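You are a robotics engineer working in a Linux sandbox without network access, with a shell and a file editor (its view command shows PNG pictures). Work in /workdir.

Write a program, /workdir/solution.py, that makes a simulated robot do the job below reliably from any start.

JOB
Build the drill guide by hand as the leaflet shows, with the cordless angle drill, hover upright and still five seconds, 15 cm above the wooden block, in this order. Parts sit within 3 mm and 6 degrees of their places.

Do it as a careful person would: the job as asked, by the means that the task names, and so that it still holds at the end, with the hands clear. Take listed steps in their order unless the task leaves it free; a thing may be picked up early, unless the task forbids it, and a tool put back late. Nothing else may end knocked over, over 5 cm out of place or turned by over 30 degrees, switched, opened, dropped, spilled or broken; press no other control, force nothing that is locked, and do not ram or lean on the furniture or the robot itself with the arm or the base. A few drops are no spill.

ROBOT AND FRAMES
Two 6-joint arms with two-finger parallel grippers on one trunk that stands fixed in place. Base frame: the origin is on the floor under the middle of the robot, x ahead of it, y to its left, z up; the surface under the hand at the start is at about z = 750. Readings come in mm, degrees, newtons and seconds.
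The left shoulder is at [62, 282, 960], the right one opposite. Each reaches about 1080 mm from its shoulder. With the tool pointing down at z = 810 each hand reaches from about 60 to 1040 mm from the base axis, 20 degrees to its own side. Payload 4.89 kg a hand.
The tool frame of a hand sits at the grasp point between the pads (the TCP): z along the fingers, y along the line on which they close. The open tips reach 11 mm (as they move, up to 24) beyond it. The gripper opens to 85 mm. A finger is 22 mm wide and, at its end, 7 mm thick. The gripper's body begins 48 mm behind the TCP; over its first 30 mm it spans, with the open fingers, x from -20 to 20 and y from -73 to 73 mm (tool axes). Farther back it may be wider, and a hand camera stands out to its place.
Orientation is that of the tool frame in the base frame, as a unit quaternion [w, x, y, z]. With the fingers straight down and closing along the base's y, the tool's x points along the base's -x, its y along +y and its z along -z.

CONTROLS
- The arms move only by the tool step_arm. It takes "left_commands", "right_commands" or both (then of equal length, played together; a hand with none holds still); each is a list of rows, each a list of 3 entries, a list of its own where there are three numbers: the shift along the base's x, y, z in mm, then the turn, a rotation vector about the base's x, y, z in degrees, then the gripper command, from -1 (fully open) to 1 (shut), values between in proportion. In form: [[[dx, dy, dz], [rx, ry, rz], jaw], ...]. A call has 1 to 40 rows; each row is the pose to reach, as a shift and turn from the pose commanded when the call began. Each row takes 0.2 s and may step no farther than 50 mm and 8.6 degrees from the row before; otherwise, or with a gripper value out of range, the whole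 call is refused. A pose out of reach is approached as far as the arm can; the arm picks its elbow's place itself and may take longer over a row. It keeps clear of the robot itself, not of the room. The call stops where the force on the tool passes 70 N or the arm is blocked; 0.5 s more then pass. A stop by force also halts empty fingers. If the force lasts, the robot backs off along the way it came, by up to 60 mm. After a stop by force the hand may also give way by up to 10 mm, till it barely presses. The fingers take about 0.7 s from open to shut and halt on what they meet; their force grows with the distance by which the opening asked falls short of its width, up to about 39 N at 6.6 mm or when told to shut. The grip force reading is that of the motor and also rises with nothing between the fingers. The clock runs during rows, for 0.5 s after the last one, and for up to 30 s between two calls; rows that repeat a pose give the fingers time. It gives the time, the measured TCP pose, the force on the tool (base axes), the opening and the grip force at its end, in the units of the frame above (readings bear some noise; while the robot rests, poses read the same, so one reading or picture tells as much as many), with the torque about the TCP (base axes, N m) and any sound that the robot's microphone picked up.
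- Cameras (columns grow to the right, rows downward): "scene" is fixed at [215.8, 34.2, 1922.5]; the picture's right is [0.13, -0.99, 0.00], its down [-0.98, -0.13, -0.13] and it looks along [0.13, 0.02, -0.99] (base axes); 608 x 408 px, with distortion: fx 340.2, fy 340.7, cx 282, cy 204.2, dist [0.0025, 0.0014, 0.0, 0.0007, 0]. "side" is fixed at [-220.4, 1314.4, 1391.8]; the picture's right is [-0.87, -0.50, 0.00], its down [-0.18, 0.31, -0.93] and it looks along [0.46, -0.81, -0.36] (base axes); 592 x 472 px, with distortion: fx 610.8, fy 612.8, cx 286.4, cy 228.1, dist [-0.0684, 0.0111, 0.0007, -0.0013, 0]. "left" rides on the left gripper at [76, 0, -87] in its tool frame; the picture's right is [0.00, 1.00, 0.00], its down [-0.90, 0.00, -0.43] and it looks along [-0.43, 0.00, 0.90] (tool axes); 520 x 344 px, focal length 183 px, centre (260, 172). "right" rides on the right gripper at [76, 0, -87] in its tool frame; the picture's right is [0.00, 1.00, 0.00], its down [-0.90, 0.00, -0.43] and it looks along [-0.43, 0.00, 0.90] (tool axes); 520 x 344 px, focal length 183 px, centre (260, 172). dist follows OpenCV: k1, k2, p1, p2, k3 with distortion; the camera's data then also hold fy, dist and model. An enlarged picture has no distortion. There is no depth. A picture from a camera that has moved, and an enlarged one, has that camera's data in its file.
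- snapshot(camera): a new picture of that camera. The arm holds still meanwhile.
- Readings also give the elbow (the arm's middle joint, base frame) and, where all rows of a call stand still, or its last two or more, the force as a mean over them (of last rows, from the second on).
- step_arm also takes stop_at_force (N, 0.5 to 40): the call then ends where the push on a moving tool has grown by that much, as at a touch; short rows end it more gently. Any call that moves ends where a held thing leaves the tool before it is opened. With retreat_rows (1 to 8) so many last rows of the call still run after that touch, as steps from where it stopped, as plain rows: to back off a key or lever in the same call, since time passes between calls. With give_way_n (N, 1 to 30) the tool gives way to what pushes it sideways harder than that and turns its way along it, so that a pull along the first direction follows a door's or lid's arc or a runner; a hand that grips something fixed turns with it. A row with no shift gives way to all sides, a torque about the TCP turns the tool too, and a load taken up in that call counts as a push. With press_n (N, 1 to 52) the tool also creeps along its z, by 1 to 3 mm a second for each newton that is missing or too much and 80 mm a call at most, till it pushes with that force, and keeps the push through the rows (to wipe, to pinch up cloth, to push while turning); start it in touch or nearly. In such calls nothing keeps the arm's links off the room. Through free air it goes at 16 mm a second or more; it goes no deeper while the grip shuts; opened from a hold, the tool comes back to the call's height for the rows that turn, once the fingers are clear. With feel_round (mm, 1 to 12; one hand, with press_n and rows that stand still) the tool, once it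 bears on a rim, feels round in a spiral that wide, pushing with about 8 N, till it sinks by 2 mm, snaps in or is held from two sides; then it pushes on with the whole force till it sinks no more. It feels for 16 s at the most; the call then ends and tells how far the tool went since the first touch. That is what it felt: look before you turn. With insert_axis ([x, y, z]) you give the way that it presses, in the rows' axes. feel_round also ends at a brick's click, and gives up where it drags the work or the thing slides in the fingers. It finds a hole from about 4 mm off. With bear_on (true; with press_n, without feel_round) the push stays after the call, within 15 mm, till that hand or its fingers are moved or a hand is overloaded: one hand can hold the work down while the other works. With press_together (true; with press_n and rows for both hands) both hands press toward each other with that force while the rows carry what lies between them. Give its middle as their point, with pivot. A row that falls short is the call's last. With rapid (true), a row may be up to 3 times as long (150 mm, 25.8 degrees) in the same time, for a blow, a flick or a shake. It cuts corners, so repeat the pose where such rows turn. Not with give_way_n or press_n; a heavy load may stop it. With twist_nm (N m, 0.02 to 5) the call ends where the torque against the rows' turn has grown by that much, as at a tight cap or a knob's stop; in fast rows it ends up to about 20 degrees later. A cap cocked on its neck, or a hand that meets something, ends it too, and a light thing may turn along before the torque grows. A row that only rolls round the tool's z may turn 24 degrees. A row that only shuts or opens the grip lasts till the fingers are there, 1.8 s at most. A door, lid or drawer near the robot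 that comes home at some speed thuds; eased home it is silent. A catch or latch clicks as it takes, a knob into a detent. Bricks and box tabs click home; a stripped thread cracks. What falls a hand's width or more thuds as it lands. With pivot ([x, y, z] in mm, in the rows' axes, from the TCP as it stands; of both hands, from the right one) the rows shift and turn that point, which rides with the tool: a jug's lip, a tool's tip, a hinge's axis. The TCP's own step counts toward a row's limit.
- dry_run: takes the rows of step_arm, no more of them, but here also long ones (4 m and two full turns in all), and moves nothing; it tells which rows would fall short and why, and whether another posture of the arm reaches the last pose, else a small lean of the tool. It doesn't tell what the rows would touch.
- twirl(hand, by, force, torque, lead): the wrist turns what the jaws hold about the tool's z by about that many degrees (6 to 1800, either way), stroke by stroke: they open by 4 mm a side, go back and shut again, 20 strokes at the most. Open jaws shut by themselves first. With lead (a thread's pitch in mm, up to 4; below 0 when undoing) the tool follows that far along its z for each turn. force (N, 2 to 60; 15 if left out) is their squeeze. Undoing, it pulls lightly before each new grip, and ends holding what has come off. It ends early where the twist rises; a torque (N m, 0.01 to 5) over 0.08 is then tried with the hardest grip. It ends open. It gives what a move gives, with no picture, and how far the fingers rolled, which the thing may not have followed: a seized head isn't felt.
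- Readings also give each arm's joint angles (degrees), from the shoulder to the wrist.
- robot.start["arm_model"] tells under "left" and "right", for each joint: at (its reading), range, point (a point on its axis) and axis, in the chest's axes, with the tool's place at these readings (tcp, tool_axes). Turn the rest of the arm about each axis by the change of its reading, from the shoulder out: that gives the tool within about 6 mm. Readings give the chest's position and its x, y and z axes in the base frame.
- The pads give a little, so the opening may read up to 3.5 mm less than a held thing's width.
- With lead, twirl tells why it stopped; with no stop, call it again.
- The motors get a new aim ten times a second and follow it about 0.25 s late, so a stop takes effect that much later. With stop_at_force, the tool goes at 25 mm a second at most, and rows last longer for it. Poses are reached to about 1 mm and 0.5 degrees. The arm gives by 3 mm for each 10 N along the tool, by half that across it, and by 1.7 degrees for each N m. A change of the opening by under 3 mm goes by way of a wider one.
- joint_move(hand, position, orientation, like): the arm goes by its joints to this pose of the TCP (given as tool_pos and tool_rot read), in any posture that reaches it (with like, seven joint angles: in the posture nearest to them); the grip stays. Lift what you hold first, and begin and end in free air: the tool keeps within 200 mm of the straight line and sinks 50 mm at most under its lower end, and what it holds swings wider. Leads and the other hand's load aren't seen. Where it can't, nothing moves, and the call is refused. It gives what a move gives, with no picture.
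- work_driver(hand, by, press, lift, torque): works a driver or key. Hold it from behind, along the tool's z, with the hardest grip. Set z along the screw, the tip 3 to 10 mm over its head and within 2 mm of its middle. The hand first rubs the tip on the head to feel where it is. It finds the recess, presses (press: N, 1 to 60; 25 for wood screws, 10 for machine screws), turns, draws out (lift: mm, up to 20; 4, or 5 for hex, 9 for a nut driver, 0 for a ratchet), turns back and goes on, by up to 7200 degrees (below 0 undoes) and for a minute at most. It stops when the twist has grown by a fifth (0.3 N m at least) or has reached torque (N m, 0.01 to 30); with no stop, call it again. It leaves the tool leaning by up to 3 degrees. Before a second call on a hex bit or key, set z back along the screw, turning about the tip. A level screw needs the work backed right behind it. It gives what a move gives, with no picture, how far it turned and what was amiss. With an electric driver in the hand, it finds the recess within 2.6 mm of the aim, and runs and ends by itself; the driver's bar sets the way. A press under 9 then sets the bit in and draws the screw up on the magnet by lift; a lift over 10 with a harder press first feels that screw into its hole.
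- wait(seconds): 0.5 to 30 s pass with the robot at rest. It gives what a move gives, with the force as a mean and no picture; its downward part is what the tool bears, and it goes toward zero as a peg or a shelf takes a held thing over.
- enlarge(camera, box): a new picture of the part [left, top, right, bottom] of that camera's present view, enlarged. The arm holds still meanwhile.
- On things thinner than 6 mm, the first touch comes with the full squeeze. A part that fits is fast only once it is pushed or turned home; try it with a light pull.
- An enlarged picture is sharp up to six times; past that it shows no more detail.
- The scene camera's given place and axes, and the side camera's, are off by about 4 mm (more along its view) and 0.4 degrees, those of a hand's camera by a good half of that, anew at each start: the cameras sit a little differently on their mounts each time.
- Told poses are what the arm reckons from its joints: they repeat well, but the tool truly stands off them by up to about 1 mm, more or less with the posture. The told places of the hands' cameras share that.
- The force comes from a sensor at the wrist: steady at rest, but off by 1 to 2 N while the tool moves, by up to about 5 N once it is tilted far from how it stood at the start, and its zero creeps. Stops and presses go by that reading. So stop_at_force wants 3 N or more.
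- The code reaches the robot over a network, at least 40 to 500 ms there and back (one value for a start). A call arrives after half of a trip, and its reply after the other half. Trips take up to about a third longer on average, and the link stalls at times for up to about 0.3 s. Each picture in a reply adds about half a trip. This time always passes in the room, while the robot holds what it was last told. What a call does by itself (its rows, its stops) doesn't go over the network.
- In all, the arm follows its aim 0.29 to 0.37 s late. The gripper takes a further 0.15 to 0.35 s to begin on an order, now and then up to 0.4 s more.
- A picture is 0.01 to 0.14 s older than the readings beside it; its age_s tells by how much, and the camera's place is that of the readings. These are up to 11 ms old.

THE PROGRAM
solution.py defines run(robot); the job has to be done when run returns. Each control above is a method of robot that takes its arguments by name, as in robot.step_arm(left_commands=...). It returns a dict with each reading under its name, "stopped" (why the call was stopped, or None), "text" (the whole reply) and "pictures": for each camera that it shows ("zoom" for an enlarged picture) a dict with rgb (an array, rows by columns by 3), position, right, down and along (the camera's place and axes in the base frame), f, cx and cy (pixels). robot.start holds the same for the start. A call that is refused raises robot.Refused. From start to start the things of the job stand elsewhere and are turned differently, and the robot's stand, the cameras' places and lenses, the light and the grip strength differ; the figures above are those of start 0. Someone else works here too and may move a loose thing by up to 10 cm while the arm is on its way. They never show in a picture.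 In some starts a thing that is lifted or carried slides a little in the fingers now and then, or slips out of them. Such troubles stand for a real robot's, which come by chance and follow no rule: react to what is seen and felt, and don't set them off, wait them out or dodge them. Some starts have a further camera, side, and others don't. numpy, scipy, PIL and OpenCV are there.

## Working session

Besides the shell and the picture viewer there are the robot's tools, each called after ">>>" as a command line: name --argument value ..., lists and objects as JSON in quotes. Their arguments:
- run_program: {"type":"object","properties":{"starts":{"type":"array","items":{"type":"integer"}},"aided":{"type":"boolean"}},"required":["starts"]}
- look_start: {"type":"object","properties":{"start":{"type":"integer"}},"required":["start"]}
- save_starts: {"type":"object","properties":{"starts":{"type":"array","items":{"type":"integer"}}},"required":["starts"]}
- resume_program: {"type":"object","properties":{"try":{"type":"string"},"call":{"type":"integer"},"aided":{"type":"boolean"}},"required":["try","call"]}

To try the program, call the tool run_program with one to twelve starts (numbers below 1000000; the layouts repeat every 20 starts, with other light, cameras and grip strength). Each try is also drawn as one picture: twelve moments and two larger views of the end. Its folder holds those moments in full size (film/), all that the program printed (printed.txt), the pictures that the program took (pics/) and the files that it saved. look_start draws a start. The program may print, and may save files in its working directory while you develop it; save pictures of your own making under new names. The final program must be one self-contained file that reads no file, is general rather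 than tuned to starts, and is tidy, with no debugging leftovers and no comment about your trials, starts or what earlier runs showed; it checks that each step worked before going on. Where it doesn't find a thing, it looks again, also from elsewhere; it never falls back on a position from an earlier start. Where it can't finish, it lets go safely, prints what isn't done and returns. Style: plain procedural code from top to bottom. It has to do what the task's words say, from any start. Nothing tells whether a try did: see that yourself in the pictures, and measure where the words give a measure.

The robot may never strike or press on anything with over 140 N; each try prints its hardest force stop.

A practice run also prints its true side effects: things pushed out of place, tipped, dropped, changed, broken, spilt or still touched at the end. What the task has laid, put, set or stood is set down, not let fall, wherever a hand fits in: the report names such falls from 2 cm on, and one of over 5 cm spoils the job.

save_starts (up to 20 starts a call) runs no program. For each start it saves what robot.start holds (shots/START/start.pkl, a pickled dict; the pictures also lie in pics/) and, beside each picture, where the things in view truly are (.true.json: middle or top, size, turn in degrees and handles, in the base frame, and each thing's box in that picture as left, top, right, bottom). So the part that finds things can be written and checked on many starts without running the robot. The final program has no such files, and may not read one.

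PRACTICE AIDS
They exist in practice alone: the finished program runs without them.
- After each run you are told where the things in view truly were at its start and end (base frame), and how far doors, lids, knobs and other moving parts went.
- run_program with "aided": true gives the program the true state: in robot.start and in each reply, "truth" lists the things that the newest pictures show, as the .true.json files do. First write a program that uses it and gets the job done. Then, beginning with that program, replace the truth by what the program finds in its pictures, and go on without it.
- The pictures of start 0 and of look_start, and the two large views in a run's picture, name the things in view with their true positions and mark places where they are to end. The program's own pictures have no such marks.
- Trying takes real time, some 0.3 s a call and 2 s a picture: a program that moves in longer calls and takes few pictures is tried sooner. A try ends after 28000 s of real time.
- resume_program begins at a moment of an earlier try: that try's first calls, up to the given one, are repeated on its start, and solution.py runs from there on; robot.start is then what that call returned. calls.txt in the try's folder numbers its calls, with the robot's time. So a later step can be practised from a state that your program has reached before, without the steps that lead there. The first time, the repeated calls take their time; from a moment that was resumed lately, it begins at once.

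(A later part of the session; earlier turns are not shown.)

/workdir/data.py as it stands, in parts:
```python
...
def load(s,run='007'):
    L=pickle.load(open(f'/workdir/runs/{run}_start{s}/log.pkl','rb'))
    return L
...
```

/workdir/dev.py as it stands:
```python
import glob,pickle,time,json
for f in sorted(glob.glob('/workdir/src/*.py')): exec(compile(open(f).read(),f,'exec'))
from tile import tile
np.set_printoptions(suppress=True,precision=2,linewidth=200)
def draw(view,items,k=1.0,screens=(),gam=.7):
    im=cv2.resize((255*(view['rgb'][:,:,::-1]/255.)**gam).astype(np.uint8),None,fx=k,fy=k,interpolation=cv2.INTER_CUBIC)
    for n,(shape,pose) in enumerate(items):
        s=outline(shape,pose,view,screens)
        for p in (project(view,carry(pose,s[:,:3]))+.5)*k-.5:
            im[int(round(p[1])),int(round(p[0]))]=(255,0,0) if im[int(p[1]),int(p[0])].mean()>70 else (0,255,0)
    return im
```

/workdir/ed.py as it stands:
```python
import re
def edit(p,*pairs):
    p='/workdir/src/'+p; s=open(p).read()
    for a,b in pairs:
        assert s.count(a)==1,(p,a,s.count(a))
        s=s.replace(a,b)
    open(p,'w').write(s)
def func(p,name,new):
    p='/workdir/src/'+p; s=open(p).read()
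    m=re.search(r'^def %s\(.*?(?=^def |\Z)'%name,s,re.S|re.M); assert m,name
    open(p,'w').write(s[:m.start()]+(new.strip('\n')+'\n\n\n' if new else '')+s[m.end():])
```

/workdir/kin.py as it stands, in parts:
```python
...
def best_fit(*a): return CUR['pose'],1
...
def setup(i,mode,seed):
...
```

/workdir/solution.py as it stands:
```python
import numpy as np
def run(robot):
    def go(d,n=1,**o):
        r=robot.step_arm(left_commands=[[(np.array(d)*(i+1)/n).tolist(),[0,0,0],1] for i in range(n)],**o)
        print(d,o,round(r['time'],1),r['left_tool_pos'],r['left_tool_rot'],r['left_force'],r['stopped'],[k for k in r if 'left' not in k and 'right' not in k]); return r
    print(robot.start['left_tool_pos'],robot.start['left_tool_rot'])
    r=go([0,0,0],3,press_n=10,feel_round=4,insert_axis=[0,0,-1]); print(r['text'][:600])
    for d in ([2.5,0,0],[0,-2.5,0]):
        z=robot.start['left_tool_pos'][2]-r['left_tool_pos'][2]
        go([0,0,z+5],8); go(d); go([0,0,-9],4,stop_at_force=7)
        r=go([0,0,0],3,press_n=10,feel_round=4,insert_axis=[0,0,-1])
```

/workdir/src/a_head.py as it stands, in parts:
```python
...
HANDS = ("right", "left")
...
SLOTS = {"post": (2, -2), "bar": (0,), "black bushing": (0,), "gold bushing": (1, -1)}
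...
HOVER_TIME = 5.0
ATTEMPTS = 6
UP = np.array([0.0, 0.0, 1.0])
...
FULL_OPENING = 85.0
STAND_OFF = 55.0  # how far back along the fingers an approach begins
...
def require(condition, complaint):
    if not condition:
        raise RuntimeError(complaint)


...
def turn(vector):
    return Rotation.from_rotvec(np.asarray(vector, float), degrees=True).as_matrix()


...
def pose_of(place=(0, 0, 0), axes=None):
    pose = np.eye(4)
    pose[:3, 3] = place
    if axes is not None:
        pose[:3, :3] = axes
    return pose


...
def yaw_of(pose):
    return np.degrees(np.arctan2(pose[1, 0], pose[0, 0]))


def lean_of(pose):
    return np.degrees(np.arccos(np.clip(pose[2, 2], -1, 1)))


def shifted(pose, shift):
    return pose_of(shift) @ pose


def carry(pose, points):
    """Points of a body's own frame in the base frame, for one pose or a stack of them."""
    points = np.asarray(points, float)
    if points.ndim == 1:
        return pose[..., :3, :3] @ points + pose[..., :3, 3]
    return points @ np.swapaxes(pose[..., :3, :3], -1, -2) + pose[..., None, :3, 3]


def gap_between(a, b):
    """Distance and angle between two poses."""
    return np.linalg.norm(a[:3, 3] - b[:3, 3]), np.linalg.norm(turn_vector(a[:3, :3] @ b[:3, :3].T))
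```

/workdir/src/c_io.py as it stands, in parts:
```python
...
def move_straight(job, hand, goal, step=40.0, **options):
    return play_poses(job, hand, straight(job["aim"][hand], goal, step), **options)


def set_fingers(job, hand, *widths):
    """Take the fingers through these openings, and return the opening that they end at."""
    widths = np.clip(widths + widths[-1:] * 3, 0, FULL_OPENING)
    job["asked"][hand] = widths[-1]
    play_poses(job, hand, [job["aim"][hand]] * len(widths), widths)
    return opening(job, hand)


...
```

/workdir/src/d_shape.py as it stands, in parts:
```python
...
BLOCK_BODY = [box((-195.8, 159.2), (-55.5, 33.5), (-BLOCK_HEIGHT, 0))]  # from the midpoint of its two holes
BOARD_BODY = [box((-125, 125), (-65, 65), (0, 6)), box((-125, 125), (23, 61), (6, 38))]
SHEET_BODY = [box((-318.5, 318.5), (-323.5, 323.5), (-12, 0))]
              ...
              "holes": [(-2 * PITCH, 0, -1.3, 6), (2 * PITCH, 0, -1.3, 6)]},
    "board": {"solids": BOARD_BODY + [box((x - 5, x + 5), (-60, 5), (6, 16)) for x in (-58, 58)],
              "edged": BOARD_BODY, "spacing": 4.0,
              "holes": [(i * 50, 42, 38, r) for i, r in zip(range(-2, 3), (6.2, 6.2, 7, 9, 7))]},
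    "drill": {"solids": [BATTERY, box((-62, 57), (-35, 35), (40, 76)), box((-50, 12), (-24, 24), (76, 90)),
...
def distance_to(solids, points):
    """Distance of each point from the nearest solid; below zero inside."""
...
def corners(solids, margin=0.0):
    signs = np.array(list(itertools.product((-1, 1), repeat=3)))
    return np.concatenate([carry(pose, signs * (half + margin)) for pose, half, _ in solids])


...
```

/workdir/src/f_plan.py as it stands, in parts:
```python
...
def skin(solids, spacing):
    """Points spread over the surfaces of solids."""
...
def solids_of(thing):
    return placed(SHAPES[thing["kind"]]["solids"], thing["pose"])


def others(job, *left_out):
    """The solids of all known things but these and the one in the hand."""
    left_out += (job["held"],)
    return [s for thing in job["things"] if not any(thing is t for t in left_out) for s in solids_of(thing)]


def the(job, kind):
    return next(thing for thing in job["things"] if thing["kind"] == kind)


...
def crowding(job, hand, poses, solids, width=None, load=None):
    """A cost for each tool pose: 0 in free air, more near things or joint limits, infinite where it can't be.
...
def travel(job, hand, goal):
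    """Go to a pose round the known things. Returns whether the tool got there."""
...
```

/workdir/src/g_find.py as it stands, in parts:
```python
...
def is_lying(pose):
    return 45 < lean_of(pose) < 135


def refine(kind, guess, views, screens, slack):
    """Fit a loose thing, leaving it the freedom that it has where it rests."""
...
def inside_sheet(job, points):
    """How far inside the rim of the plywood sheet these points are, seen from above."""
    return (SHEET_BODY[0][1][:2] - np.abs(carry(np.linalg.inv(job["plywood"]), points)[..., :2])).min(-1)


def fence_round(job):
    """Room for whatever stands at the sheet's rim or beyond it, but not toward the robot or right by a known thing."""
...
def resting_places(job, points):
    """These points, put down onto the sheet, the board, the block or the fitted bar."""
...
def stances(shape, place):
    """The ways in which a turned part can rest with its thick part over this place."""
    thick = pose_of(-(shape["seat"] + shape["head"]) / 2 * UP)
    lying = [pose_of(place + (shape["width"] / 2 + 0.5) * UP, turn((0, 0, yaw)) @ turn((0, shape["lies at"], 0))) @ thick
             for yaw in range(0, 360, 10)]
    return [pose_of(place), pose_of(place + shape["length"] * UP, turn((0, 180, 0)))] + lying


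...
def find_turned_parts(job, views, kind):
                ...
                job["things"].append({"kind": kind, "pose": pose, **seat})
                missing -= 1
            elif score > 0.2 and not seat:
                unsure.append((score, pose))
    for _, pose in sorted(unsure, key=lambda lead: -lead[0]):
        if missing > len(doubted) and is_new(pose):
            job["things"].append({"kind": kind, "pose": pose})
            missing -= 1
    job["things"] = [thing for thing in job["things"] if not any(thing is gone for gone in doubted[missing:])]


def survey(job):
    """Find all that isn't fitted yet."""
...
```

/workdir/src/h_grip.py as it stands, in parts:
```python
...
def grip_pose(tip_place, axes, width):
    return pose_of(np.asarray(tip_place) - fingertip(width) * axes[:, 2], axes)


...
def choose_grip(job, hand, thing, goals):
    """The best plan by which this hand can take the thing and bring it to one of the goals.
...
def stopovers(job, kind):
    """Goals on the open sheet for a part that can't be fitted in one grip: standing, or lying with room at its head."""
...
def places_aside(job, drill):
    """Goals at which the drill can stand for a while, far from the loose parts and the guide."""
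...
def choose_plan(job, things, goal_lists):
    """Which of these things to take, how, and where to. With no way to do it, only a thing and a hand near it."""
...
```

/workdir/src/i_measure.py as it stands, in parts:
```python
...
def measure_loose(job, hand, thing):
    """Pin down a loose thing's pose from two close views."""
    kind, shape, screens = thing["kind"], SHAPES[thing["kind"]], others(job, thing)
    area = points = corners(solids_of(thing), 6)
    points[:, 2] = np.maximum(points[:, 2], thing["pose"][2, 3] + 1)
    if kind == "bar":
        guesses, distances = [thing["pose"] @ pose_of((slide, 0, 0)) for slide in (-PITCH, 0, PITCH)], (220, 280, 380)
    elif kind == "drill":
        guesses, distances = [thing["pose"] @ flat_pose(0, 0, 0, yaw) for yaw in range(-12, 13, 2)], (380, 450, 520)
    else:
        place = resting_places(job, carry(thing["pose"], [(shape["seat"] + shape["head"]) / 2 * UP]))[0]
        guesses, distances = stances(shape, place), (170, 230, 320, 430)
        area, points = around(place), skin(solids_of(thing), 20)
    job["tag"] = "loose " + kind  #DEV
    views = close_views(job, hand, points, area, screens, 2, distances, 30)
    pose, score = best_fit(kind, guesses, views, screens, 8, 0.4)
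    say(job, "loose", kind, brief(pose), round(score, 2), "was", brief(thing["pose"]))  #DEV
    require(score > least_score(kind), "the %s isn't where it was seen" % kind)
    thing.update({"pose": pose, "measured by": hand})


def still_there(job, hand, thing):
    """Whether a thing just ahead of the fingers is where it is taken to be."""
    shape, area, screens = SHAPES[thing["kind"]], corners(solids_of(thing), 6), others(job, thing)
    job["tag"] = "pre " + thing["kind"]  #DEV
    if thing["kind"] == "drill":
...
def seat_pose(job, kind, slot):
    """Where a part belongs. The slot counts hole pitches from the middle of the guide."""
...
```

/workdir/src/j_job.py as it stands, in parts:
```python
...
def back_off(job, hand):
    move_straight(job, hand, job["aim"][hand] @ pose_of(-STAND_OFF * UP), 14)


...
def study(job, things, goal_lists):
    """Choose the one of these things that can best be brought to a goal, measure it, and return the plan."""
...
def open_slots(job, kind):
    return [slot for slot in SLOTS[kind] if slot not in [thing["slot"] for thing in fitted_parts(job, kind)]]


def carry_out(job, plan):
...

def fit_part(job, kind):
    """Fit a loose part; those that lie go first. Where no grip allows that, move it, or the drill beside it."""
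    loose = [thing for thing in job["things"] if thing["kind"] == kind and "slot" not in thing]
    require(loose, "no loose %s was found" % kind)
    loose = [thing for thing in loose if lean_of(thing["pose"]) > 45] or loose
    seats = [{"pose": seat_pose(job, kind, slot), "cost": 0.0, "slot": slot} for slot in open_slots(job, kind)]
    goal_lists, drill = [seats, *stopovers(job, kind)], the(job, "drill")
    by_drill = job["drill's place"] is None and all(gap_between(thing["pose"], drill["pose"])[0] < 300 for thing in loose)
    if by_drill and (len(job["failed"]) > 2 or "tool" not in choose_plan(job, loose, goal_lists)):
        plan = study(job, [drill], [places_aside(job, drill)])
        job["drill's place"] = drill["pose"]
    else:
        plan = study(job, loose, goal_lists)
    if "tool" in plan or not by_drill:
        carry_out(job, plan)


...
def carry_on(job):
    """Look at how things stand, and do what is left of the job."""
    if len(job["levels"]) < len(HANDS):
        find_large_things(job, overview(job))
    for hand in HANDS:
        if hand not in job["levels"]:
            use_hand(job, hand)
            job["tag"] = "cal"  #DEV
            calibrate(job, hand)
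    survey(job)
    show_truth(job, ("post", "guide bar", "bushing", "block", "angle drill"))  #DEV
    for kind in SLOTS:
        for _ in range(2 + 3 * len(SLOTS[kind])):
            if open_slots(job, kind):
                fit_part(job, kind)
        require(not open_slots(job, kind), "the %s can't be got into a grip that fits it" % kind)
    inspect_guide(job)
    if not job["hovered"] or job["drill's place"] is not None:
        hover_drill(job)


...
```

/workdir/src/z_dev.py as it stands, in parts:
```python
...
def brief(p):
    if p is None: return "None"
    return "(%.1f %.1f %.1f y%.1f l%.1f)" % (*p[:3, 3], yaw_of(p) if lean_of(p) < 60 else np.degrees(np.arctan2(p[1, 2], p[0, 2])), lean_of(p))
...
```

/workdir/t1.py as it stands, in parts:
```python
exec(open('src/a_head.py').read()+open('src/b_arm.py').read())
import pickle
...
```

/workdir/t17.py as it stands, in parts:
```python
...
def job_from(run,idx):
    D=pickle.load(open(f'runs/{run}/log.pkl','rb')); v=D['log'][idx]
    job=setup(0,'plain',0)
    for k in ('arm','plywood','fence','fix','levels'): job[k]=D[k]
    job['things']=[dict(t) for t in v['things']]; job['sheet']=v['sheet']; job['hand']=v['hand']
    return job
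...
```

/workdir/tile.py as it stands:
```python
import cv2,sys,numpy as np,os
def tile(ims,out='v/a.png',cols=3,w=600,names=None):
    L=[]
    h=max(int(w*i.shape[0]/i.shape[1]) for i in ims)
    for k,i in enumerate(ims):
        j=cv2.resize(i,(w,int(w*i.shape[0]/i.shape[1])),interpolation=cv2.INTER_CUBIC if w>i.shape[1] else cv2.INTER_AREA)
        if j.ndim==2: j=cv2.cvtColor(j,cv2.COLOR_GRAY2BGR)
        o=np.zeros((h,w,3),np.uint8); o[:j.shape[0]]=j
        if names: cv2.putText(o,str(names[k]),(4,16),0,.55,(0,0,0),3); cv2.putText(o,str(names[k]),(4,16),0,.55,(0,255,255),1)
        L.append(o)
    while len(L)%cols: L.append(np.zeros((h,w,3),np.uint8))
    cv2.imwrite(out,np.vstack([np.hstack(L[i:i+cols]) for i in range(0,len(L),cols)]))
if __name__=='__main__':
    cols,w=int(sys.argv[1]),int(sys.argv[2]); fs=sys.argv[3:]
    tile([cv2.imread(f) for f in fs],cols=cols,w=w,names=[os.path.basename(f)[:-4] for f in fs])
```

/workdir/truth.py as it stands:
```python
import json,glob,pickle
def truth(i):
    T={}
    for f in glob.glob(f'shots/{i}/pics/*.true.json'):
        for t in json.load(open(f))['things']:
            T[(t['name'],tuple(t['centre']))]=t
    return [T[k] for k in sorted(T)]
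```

View /workdir/v/a.png

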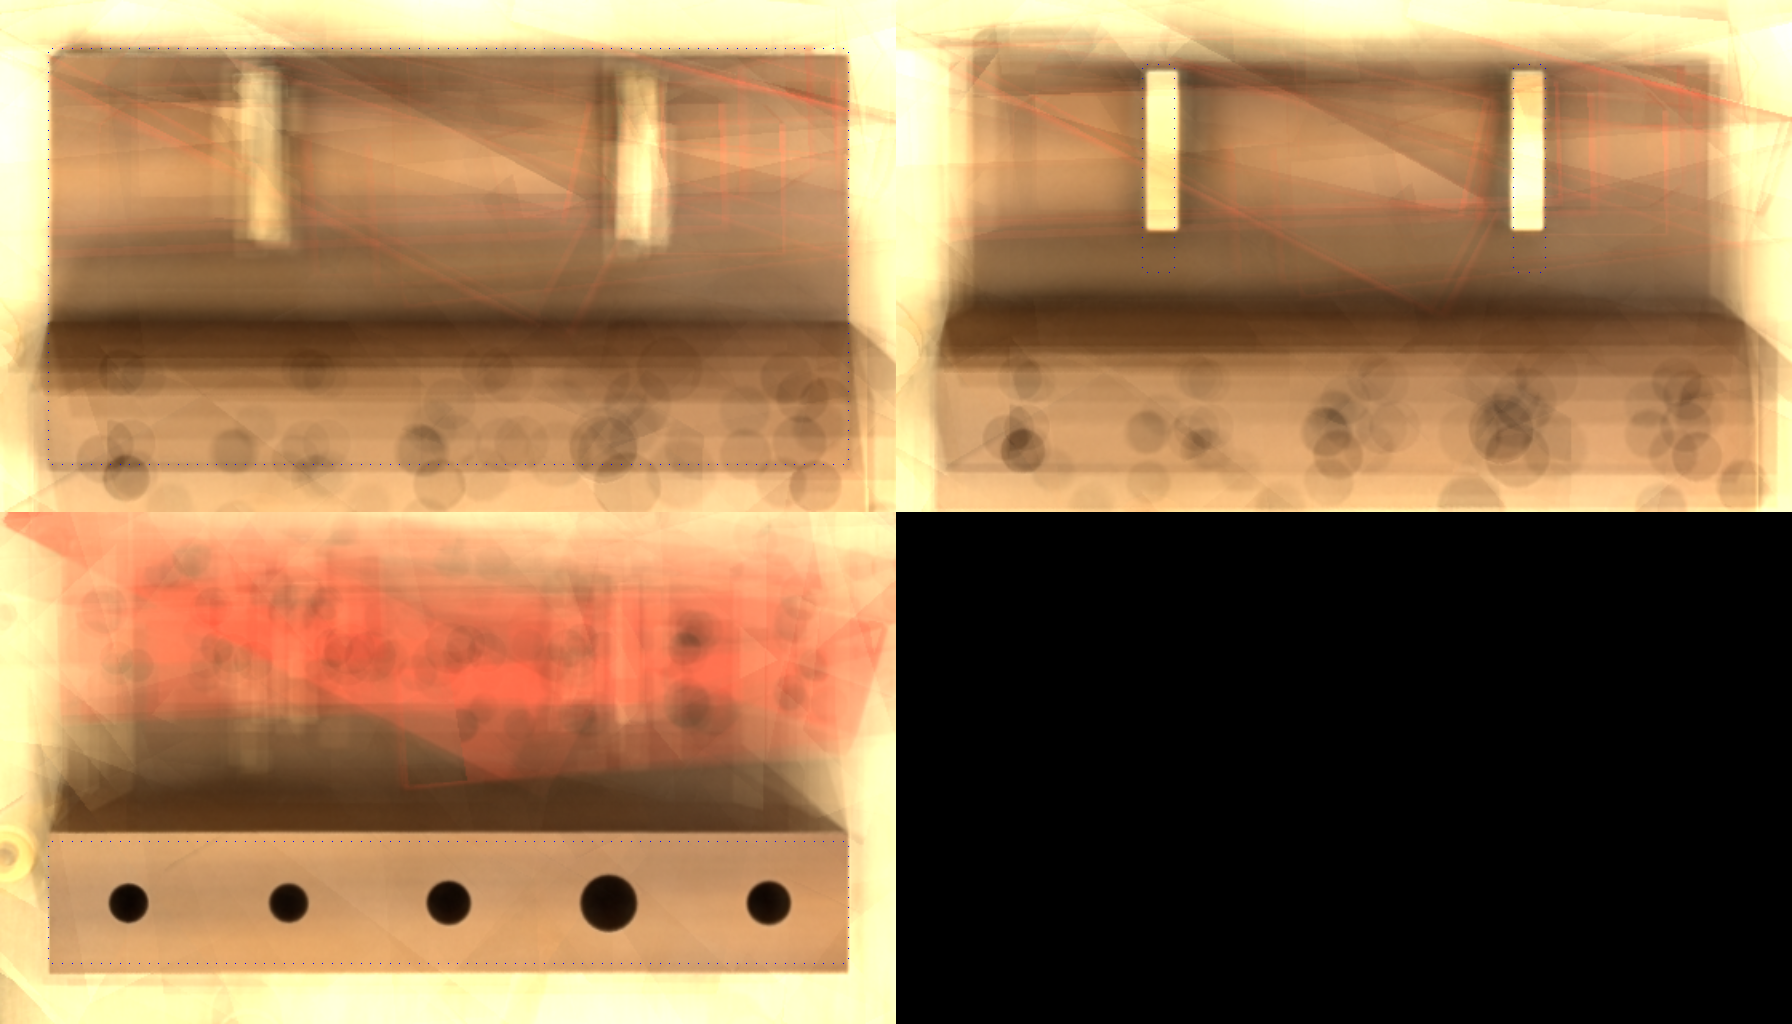

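```bash
cd /workdir && python3 - <<'EOF'
from ed import *
edit('d_shape.py',('(23, 61), (6, 38)','(18, 62), (6, 38)'),('(-60, 5), (6, 16)) for x in (-58, 58)','(-60, -10), (6, 16)) for x in (-57, 57)'),('(i * 50, 42, 38, r)','(i * 50, 40, 38, r)'))
EOF
cat > t27.py <<'EOF'
# for every logged run: is the bar grippable with the corrected board?
from t17 import *
import kin,dev
done=set()
for f in sorted(glob.glob('runs/0[01]*/log.pkl'),reverse=True):
    run=f[5:-8]; lay=int(run.split('start')[1])%20
    if lay in done or run<'008': continue
    L=pickle.load(open(f,'rb'))['log']; I=[i for i,v in enumerate(L) if v['tag']=='pre bar']
    if not I: continue
    done.add(lay); job=job_from(run,I[0]); b=the(job,'board')
    W=[v for v in L[:I[0]] if v['tag']=='wide'][-4:]
    b['pose'],s=dev.best_fit('board',[b['pose']],W,[],8,2.5); job['fence']=fence_round(job)
    seats=[{"pose": seat_pose(job, 'bar', 0), "cost": 0.0, "slot": 0}]
    P=[choose_grip(dict(job,alone=True),h,the(job,'bar'),seats) for h in HANDS]
    print(lay,brief(b['pose']),round(s,2),[(round(float(p['cost']),1),p.get('gap',0)*1,p['tool'][:3,3].round().tolist() if 'tool' in p else 0) for p in P])
EOF
python3 t27.py | sed 's/np.int64//g' | sort -n
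```

```text
2 (331.9 -58.5 761.3 y-90.5 l0.0) 0.69 [(2.1, (7), [-38.0, 0.0, 18.0]), (2.0, (7), [-19.0, 0.0, 18.0])]
3 (383.4 -209.5 761.3 y-90.0 l0.0) 0.59 [(1.5, (7), [-0.0, 0.0, 18.0]), (0.7, (7), [-0.0, 0.0, 18.0])]
4 (382.1 -159.9 761.0 y-90.1 l0.0) 0.59 [(0.9, (7), [-0.0, 0.0, 18.0]), (0.8, (7), [-0.0, 0.0, 18.0])]
6 (381.7 -9.7 761.1 y-90.2 l0.0) 0.63 [(4.3, (7), [-8.0, 0.0, 19.0]), (2.0, (7), [-0.0, 3.0, 18.0])]
7 (381.8 -58.2 761.4 y-90.2 l0.0) 0.6 [(0.9, (7), [-0.0, 0.0, 18.0]), (0.7, (7), [-0.0, 0.0, 18.0])]
8 (331.9 -159.6 762.1 y-90.0 l0.0) 0.64 [(8.1, (7), [-8.0, 3.0, 21.0]), (inf, 0, 0)]
9 (383.3 -58.5 761.6 y-90.2 l0.0) 0.59 [(1.1, (7), [-0.0, 0.0, 18.0]), (0.6, (7), [-0.0, 0.0, 18.0])]
11 (331.7 -210.8 761.3 y-90.0 l0.0) 0.65 [(1.8, (7), [-0.0, 0.0, 18.0]), (0.6, (7), [-0.0, 0.0, 18.0])]
12 (381.9 -61.0 760.5 y-90.0 l0.0) 0.69 [(3.5, (7), [27.0, -0.0, 17.0]), (0.6, (7), [0.0, -0.0, 18.0])]
13 (334.7 -10.7 761.0 y-89.8 l0.0) 0.61 [(6.7, (7), [-0.0, 3.0, 23.0]), (7.1, (7), [0.0, 3.0, 23.0])]
14 (332.5 -109.4 761.3 y-90.1 l0.0) 0.62 [(5.6, (3), [8.0, -0.0, 17.0]), (3.4, (3), [0.0, -0.0, 18.0])]
16 (332.7 -111.1 761.5 y-89.8 l0.0) 0.73 [(0.8, (7), [-0.0, 0.0, 18.0]), (0.3, (7), [-0.0, 0.0, 18.0])]
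17 (383.7 -9.1 761.5 y-90.3 l0.0) 0.63 [(1.1, (7), [-0.0, 0.0, 18.0]), (0.7, (7), [-0.0, 0.0, 18.0])]
18 (332.3 -60.6 761.0 y-90.4 l0.0) 0.58 [(1.2, (7), [-0.0, 0.0, 18.0]), (1.6, (7), [-0.0, 0.0, 18.0])]
19 (382.6 -158.8 761.1 y-90.5 l0.0) 0.73 [(0.6, (7), [0.0, -0.0, 18.0]), (0.3, (7), [0.0, -0.0, 18.0])]Traceback (most recent call last):
  File "/workdir/t27.py", line 10, in <module>
    done.add(lay); job=job_from(run,I[0]); b=the(job,'board')
                       ~~~~~~~~^^^^^^^^^^
  File "/workdir/t17.py", line 8, in job_from
    for k in ('arm','plywood','fence','fix','levels'): job[k]=D[k]
                                                              ~^^^
KeyError: 'plywood'
```

```bash
cd /workdir && cat > t28.py <<'EOF'
from dev import *
for f in sorted(glob.glob('runs/01[01]*/log.pkl')):
    L=pickle.load(open(f,'rb'))['log']; out=[]
    for i,v in enumerate(L[:-1]):
        if (v['tag'] or '').startswith('pre ') and L[i+1]['held'] and L[i-1]['tag'].startswith('loose') and 'drill' not in v['tag']:
            job={'things':[dict(t,pose=shifted(t['pose'],.4*UP)) for t in v['things']],'held':None}; h=L[i+1]['held']
            for k in ('board','drill'):
                n=the(job,k); d=distance_to(solids_of(n),corners(solids_of(h))).min()
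                if d<35:
                    p,s=refine(k,n['pose'],L[i-2:i],others(job,n),1.5)
                    out.append('%s/%s d%.0f %s->%s %.2f'%(h['kind'][:4],k,d,brief(n['pose']),brief(p),s))
    import re
    for o in out: print(f[9:-8],re.sub(r' 76\d\.\d| l0.0','',o))
EOF
python3 t28.py
```

```text
start11 bar/board d10 (331.8 -211.0 y-90.1)->(335.1 -211.3 y-90.0) 0.80
start11 gold/board d16 (331.5 -210.9 y-90.0)->(334.6 -210.9 y-89.9) 0.71
start13 post/board d22 (332.7 -10.4 y-89.4)->(335.4 -11.1 y-89.9) 0.85
start13 post/board d18 (332.7 -10.4 y-89.4)->(335.7 -10.6 y-89.9) 0.71
start4 post/board d32 (382.2 -160.1 y-90.2)->(384.4 -159.1 y-90.1) 0.67
start4 bar/board d22 (382.2 -160.1 y-90.2)->(384.7 -159.7 y-90.1) 0.76
start42 post/drill d31 (679.6 9.1 y-66.2)->(680.2 9.8 y-65.4) 0.58
start42 bar/board d3 (331.6 -58.6 y-90.5)->(333.9 -60.0 y-90.4) 0.79
start42 gold/board d24 (331.3 -58.7 y-90.6)->(334.1 -59.8 y-90.3) 0.73
start58 bar/board d16 (332.6 -61.2 y-90.4)->(331.8 -61.8 y-91.0) 0.73
start58 blac/board d35 (332.6 -61.2 y-90.4)->(335.1 -57.8 y-90.9) 0.70
start58 gold/board d7 (332.6 -61.2 y-90.4)->(331.7 -58.7 y-90.9) 0.66
start6 post/board d19 (382.0 -9.9 y-90.2)->(384.6 -9.8 y-90.3) 0.70
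start6 post/board d29 (382.0 -9.9 y-90.2)->(384.7 -9.9 y-90.1) 0.79
start6 bar/board d4 (382.0 -9.9 y-90.2)->(384.5 -9.8 y-90.2) 0.80
start6 gold/drill d22 (729.3 58.1 y-64.7)->(730.8 59.3 y-65.2) 0.44
start13 post/board d21 (333.8 -10.6 y-89.6)->(335.5 -11.2 y-89.8) 0.85
start13 post/board d18 (333.8 -10.6 y-89.6)->(335.4 -11.1 y-89.8) 0.71
start13 bar/board d7 (333.8 -10.6 y-89.6)->(335.7 -10.6 y-89.8) 0.89
start43 bar/board d2 (383.2 -209.6 y-90.0)->(384.2 -209.0 y-89.8) 0.82
start43 blac/board d2 (383.2 -209.6 y-90.0)->(384.1 -209.3 y-89.9) 0.88
start43 gold/drill d24 (728.6 -136.9 y-66.3)->(729.2 -138.6 y-65.2) 0.44
start47 bar/board d-0 (381.5 -58.3 y-90.1)->(383.9 -58.8 y-90.3) 0.58
start48 bar/board d5 (331.5 -159.8 y-90.0)->(333.4 -159.9 y-89.7) 0.68
start48 blac/board d14 (331.5 -159.8 y-90.0)->(334.7 -160.0 y-89.9) 0.80
start49 bar/board d0 (383.4 -58.4 y-90.3)->(386.0 -60.8 y-90.3) 0.78
start49 blac/board d20 (383.4 -58.4 y-90.3)->(386.4 -60.2 y-90.4) 0.84
start52 bar/board d14 (382.8 -61.0 y-90.1)->(384.8 -60.5 y-89.9) 0.84
start52 gold/drill d32 (728.1 9.3 y-61.0)->(729.7 9.6 y-64.8) 0.60
start54 post/board d33 (332.3 -109.6 y-90.1)->(334.3 -108.1 y-90.2) 0.76
start54 bar/board d11 (332.2 -109.3 y-90.1)->(335.2 -108.9 y-90.1) 0.80
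start54 blac/board d13 (332.2 -109.3 y-90.1)->(334.6 -108.5 y-90.1) 0.73
start54 gold/board d17 (332.1 -109.8 y-90.1)->(335.3 -108.3 y-90.1) 0.80
start56 post/board d17 (332.9 -111.2 y-89.9)->(337.2 -112.5 y-89.4) 0.76
start56 bar/board d10 (332.9 -111.2 y-89.9)->(335.4 -110.9 y-89.4) 0.54
start56 blac/board d15 (332.9 -111.2 y-89.9)->(336.4 -112.2 y-89.4) 0.78
start57 bar/board d-1 (384.4 -9.2 y-90.3)->(385.6 -10.4 y-90.2) 0.73
start57 blac/board d27 (384.4 -9.2 y-90.3)->(386.2 -9.1 y-90.2) 0.66
start58 bar/board d16 (332.2 -61.0 y-90.3)->(332.5 -61.7 y-90.8) 0.71
start58 gold/board d-1 (331.2 -60.5 y-90.5)->(334.7 -59.7 y-90.6) 0.77
start58 gold/board d6 (331.2 -60.5 y-90.5)->(332.3 -59.5 y-90.7) 0.69
start59 bar/board d6 (382.8 -159.2 y-90.6)->(385.5 -161.0 y-90.4) 0.83
```

```bash
cd /workdir && python3 - <<'EOF'
from ed import *
edit('i_measure.py',('''    """Pin down a loose thing's pose from two close views."""''','''    """Pin down a loose thing's pose from two close views, and that of the board or the drill right beside it."""'''),
('''    thing.update({"pose": pose, "measured by": hand})
''','''    thing.update({"pose": pose, "measured by": hand})
    for neighbour in (the(job, "board"), the(job, "drill")):
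        if neighbour is not thing and distance_to(solids_of(neighbour), corners(solids_of(thing))).min() < 35:
            pose, score = refine(neighbour["kind"], neighbour["pose"], views, others(job, neighbour), 1.5)
            if score > 0.4:
                neighbour["pose"] = pose
'''))
EOF
cat > t29.py <<'EOF'
from kin import *
import collections
kind=sys.argv[1]; C=collections.Counter(); F=[]
for seed in range(int(sys.argv[2]),int(sys.argv[3])):
    rng=np.random.default_rng(seed); lay=[0,1,2,3,5,7,8,9,10,12,13,14,15,17,19][seed%15]; job=setup(lay,'plain',0); job['hand']='left'
    for k in SLOTS:
        if k==kind: break
        for t,s in zip([t for t in job['things'] if t['kind']==k],SLOTS[k]): t.update(pose=seat_pose(job,k,s),slot=s)
    t=the(job,kind); S=SHAPES[kind]; a=t['pose'][:2,3]; b=the(job,'block')['pose'][:2,3]; sk=skin(S['solids'],3)
    while 1:
        place=resting_places(job,np.r_[a+rng.random()*(b-a)+rng.normal(0,50,2),0][None])[0]; n=rng.integers(2,38) if kind=='post' else rng.choice([0,1,rng.integers(2,38)],p=[.15,.15,.7])
        p=stances(S,place)[n]; d=distance_to(others(job,t),carry(p,sk)+.6*UP).min()
        if d>0 and inside_sheet(job,place)>20 and (d<3 and place[2]<763 or rng.random()<.25): break
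    t['pose']=p
    seats=[{"pose": seat_pose(job, kind, slot), "cost": 0.0, "slot": slot} for slot in open_slots(job, kind)]
    plan=choose_plan(job,[t],[seats,*stopovers(job,kind)]); near=min((u for u in job['things'] if u is not t),key=lambda u:distance_to(solids_of(u),carry(p,sk)).min())
    res='none' if 'tool' not in plan else 'seat' if 'slot' in plan['goal'] else 'lie' if is_lying(plan['goal']['pose']) else 'stand'
    if res=='none' and gap_between(p,the(job,'drill')['pose'])[0]<300:
        job['things']=[u for u in job['things'] if u['kind']!='drill']
        if 'tool' in choose_plan(job,[t],[seats,*stopovers(job,kind)]): res='drill'
    C[res]+=1
    if res=='none':
        q=np.linalg.inv(near['pose'])@p; print(seed,lay,['stand','flip','lie'][min(n,2)],near['kind'],'d%.0f'%d,carry(q,28*UP).round(),q[:3,2].round(1),flush=True)
print(kind,C)
EOF
export OMP_NUM_THREADS=1; (timeout 560 python3 t29.py 'black bushing' 0 100 > /tmp/a 2>&1 & timeout 560 python3 t29.py post 100 170 > /tmp/b 2>&1; wait); cat /tmp/a /tmp/b
```

```text
4 5 lie block d1 [-43. -67. -76.] [0.4 0.9 0.2]
8 10 flip gold bushing d1 [ 5. 19.  8.] [ 0.  0. -1.]
9 12 flip board d6 [140.  75.   7.] [ 0.  0. -1.]
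13 17 flip board d2 [138.  71.   7.] [ 0.  0. -1.]
22 9 lie block d2 [ 41. -82. -76.] [-0.6 -0.8  0.2]
38 10 lie gold bushing d6 [39.  8. 13.] [0.9 0.5 0.2]
40 13 lie gold bushing d9 [-24.  -4.  13.] [0.9 0.3 0.2]
55 13 lie gold bushing d1 [-13.  31.  13.] [-0.3  0.9  0.2]
59 19 flip block d8 [ 94.  54. -82.] [ 0.  0. -1.]
61 1 lie block d4 [ 56. -70. -76.] [0.3 0.9 0.2]
72 15 lie board d0 [-140.   63.   13.] [-0.9 -0.5  0.2]
73 17 flip gold bushing d7 [-19.  17.   8.] [ 0.  0. -1.]
75 0 flip gold bushing d10 [ 5. 28.  8.] [ 0.  0. -1.]
76 1 flip block d2 [ -5. -69. -82.] [ 0.  0. -1.]
78 3 lie block d0 [ 27. -36.  13.] [0.9 0.5 0.2]
80 7 lie block d4 [-30. -79. -76.] [-0.9 -0.5  0.2]
86 14 lie block d10 [-55. -78. -76.] [0.6 0.8 0.2]
94 5 lie block d0 [-20. -68. -76.] [0.6 0.8 0.2]
black bushing Counter({'seat': 54, 'lie': 26, 'none': 18, 'drill': 2})
101 14 lie black bushing d1 [  7. -18.  12.] [-0.5 -0.9  0. ]
104 19 lie post d0 [ 4. 29. 12.] [-0.6 -0.8  0. ]
108 3 lie block d9 [-15.  53. -78.] [1.  0.2 0. ]
116 14 lie block d6 [-25. -94. -78.] [-0.8  0.6  0. ]
127 9 lie block d7 [ -2. -77. -78.] [ 0.9 -0.3  0. ]
143 10 lie gold bushing d12 [42. 11. 12.] [-0.6 -0.8  0. ]
149 19 lie post d21 [ 8. 36. 12.] [-0.8  0.6  0. ]
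150 0 lie board d2 [-87. 104.  12.] [ 0.5 -0.9  0. ]
post Counter({'seat': 45, 'lie': 14, 'none': 8, 'drill': 3})
```

```bash
cd /workdir && python3 - <<'EOF'
from ed import *
s=open('/workdir/src/h_grip.py').read().rstrip('\n')+'''


def obstacle_to(job, things, goal_lists):
    """The loose part or the drill that must go before one of these things can be gripped, or None."""
    near = [(gap_between(thing["pose"], things[0]["pose"])[0], thing) for thing in job["things"]
            if ("profile" in SHAPES[thing["kind"]] or thing["kind"] == "drill" and job["drill's place"] is None)]
    near = [thing for distance, thing in sorted(near, key=lambda pair: pair[0])
            if distance < 300 and "slot" not in thing and not among(thing, things)]
    if len(job["failed"]) > 3 and among(the(job, "drill"), near):
        return the(job, "drill")
    for count in range(len(near) + 1):
        rest = [thing for thing in job["things"] if not among(thing, near[:count])]
        if "tool" in choose_plan(dict(job, things=rest), things, goal_lists):
            return near[count - 1] if count else None
    return None


def choose_shove(job, hand, thing):
    """Where shut fingertips begin and end a short push that moves a thing toward open room."""
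    body, rest = skin(solids_of(thing), 6), others(job, thing)
    middle = np.r_[body[:, :2].mean(0), body[:, 2].min() + 4]
    headings = yaw_of(the(job, "block")["pose"]) + np.arange(0, 360, 15)
    strokes, cost = [], []
    for way in (turn((0, 0, heading))[:, 0] for heading in headings):
        rear = middle + ((body - middle) @ way).min() * way
        if distance_to(rest, body + 20 * way + 3 * UP).min() < -2:
            continue
        room = min(distance_to(rest, middle + 45 * way + 20 * UP), 60)
        for spin, pitch, aside in itertools.product(headings[::2], (0, -25, 25), (0, -12, 12)):
            tip = rear + aside * np.cross(UP, way) + abs(pitch) / 5 * UP
            tool = grip_pose(tip, turn((0, 0, spin)) @ turn((0, 180 + pitch, 0)), 0)
            strokes.append([shifted(tool, ahead * way) for ahead in (-19, -4, 11)])
            cost.append(abs(pitch) / 25 + abs(aside) / 12 + 2 * abs(tool[:3, 0] @ way) - room / 10)
    require(strokes, "the %s is hemmed in" % thing["kind"])
    strokes = np.array(strokes)
    for poses, solids in ((strokes[:, 0] @ pose_of(-STAND_OFF * UP), others(job)), (strokes[:, 0], others(job)),
                          (strokes[:, 1], rest), (strokes[:, 2], rest)):
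        cost = cost + 0.3 * crowding(job, hand, poses, solids, 0)
    require(np.isfinite(cost.min()), "no hand can get at the " + thing["kind"])
    return strokes[cost.argmin(), ::2]


'''
open('/workdir/src/h_grip.py','w').write(s)
edit('f_plan.py',('''def others(job, *left_out):''','''def among(thing, things):
    return any(thing is other for other in things)


def others(job, *left_out):'''),('''    left_out += (job["held"],)
    return [s for thing in job["things"] if not any(thing is t for t in left_out) for s in solids_of(thing)]''',
'''    return [solid for thing in job["things"] if not among(thing, (*left_out, job["held"])) for solid in solids_of(thing)]'''))
edit('g_find.py',('not any(thing is gone for gone in doubted[missing:])','not among(thing, doubted[missing:])'))
func('j_job.py','fit_part','''
def set_aside(job, thing):
    if thing["kind"] == "drill":
        plan = study(job, [thing], [places_aside(job, thing)])
        job["drill's place"] = thing["pose"]
    else:
        plan = study(job, [thing], stopovers(job, thing["kind"]))
    carry_out(job, plan)


def shove(job, hand, thing):
    """Push a part that can't be gripped a little way with the fingertips, and see where that leaves it."""
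    start, end = choose_shove(job, hand, thing)
    say(job, "shove", thing["kind"], brief(thing["pose"]), (end - start)[:3, 3], start[:3, 2])  #DEV
    set_fingers(job, hand, 0)
    require(travel(job, hand, start @ pose_of(-STAND_OFF * UP)), "there is no clear way to the " + thing["kind"])
    if not move_straight(job, hand, start, 8, stop_at_force=6):
        move_straight(job, hand, end, 4, stop_at_force=5)
        move_straight(job, hand, start, 8, stop_at_force=6)
    back_off(job, hand)
    set_fingers(job, hand, FULL_OPENING)
    survey(job)


def fit_part(job, kind):
    """Fit a loose part; those that lie go first. Where no grip allows that, move it, or what is in the way."""
    loose = [thing for thing in job["things"] if thing["kind"] == kind and "slot" not in thing]
    require(loose, "no loose %s was found" % kind)
    loose = [thing for thing in loose if lean_of(thing["pose"]) > 45] or loose
    seats = [{"pose": seat_pose(job, kind, slot), "cost": 0.0, "slot": slot} for slot in open_slots(job, kind)]
    goal_lists, measured = [seats, *stopovers(job, kind)], any(thing.get("measured by") for thing in loose)
    obstacle = obstacle_to(job, loose, goal_lists)
    if obstacle is not None:
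        set_aside(job, obstacle)
        return
    plan = study(job, loose, goal_lists)
    if "tool" in plan:
        carry_out(job, plan)
    elif measured:
        shove(job, plan["hand"], plan["thing"])
''')
edit('j_job.py',('range(2 + 3 * len(SLOTS[kind]))','range(5 + 3 * len(SLOTS[kind]))'))
edit('a_head.py',('ATTEMPTS = 6','ATTEMPTS = 12'))
EOF
python3 - <<'EOF'
s=open('/workdir/t29.py').read()
a=s.index("    if res=='none' and gap"); b=s.index("    C[res]+=1")
s=s[:a]+'''    if res=='none':
        o=obstacle_to(job,[t],[seats,*stopovers(job,kind)])
        if o is not None: res='move'; print(seed,'move',o['kind'],o['kind']=='drill' or 'tool' in choose_plan(job,[o],stopovers(job,o['kind'])))
        else:
          for h in HANDS:
            try: a,b=choose_shove(dict(job,alone=True),h,t); res='shove'; print(seed,h,plan['hand'],(b-a)[:3,3].round(),a[:3,2])
            except RuntimeError as e: print(seed,h,e)
'''+s[b:]
s=s.replace("range(int(sys.argv[2]),int(sys.argv[3]))","map(int,sys.argv[2:])")
open('/workdir/t29.py','w').write(s)
EOF
export OMP_NUM_THREADS=1; (timeout 560 python3 t29.py 'black bushing' 4 8 9 13 22 38 40 55 59 61 72 73 75 > /tmp/a 2>&1 & (timeout 280 python3 t29.py post 101 104 108 116 127 143 149 150; timeout 280 python3 t29.py 'black bushing' 76 78 80 86 94) > /tmp/b 2>&1; wait); cat /tmp/a /tmp/b
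```

```text
4 right left [  8. -29.   0.] [ 0.3   0.3  -0.91]
4 left left [  8. -29.   0.] [ 0.3   0.3  -0.91]
8 move gold bushing True
9 right right [  8. -29.   0.] [-0.37 -0.21 -0.91]
9 left right [-15. -26.   0.] [ 0. -0. -1.]
13 right right [  0. -30.   0.] [-0.37 -0.21 -0.91]
13 left right [  0. -30.   0.] [ 0.  0. -1.]
22 right left [29. -8.  0.] [ 0.    0.42 -0.91]
22 left left [29. -8.  0.] [ 0.    0.42 -0.91]
38 move gold bushing True
40 move gold bushing True
55 right no hand can get at the black bushing
55 left no hand can get at the black bushing
55 13 lie gold bushing d1 [-13.  31.  13.] [-0.3  0.9  0.2]
59 right no hand can get at the black bushing
59 left no hand can get at the black bushing
59 19 flip block d8 [ 94.  54. -82.] [ 0.  0. -1.]
61 move gold bushing True
72 right no hand can get at the black bushing
72 left no hand can get at the black bushing
72 15 lie board d0 [-140.   63.   13.] [-0.9 -0.5  0.2]
73 move drill True
75 move gold bushing True
black bushing Counter({'move': 6, 'shove': 4, 'none': 3})
101 right no hand can get at the post
101 left no hand can get at the post
101 14 lie black bushing d1 [  7. -18.  12.] [-0.5 -0.9  0. ]
104 move post True
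108 right no hand can get at the post
108 left no hand can get at the post
108 3 lie block d9 [-15.  53. -78.] [1.  0.2 0. ]
116 move drill True
127 right left [30.  0.  0.] [ 0.  0. -1.]
127 left left [-29.  -8.   0.] [ 0.    0.42 -0.91]
143 move gold bushing True
149 move post True
150 move gold bushing True
post Counter({'move': 5, 'none': 2, 'shove': 1})
76 move drill True
78 right left [30.  0.  0.] [ 0.  0. -1.]
78 left left [30.  0.  0.] [ 0.  0. -1.]
80 right left [ 26. -15.   0.] [ 0.    0.42 -0.91]
80 left left [ 26. -15.   0.] [ 0.    0.42 -0.91]
86 right left [ 26. -15.   0.] [ 0.    0.42 -0.91]
86 left left [ 26. -15.   0.] [ 0.    0.42 -0.91]
94 right left [  8. -29.   0.] [ 0.3   0.3  -0.91]
94 left left [  8. -29.   0.] [ 0.3   0.3  -0.91]
black bushing Counter({'shove': 4, 'move': 1})
```

```bash
cd /workdir && ls && wc -l src/*.py && cat build.sh kk.sh lg.sh
```

```text
base0.py
build.sh
data.py
dev.py
ed.py
exp.py
grid.py
hov.py
kin.py
kk.sh
lg.sh
moves.py
pics
runs
shots
show.py
solution.py
src
start0
t1.py
t10.py
t11.py
t12.py
t13.py
t14.py
t15.py
t16.py
t17.py
t18.py
t19.py
t2.py
t20.py
t21.py
t22.py
t23.py
t24.py
t25.py
t26.py
t27.py
t28.py
t29.py
t3.py
t4.py
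t5.py
t6.py
t7.py
t8.py
t9.py
tile.py
truth.py
v
   83 src/a_head.py
   51 src/b_arm.py
  139 src/c_io.py
  181 src/d_shape.py
   98 src/e_fit.py
  215 src/f_plan.py
  289 src/g_find.py
  225 src/h_grip.py
  232 src/i_measure.py
  289 src/j_job.py
   40 src/z_dev.py
 1842 total
#!/bin/bash
# ./build.sh -> dev build with logging ; ./build.sh final -> strips #DEV lines
cd /workdir
if [ "$1" = final ]; then cat src/[a-y]_*.py | grep -v '#DEV' > solution.py; else cat src/*.py > solution.py; fi
python3 -c "import solution" && wc -l solution.py
#!/bin/bash
# kk.sh MODE first last
export OMP_NUM_THREADS=1 OPENBLAS_NUM_THREADS=1; cd /workdir
(timeout 560 python3 kin.py $1 $(seq $2 2 $3) > /tmp/k1 2>&1 &  timeout 560 python3 kin.py $1 $(seq $(($2+1)) 2 $3) > /tmp/k2 2>&1; wait); cat /tmp/k1 /tmp/k2 | tail -45 | sort -n -s
#!/bin/bash
grep -v -e option -e ' true ' -e 'above:' -e ' found ' runs/$1/log.txt | sed -e 's/stopped in row \([0-9]*\) ([a-z]* hand): the force on the tool changed.*tool got/FORCE r\1/' -e 's/  */ /g' -e 's/\[ /[/g' -e 's/ \]/]/g' -e 's/ y-\?0.0 l0.0//g' -e 's/ bushing//g' | cut -c1-190
```

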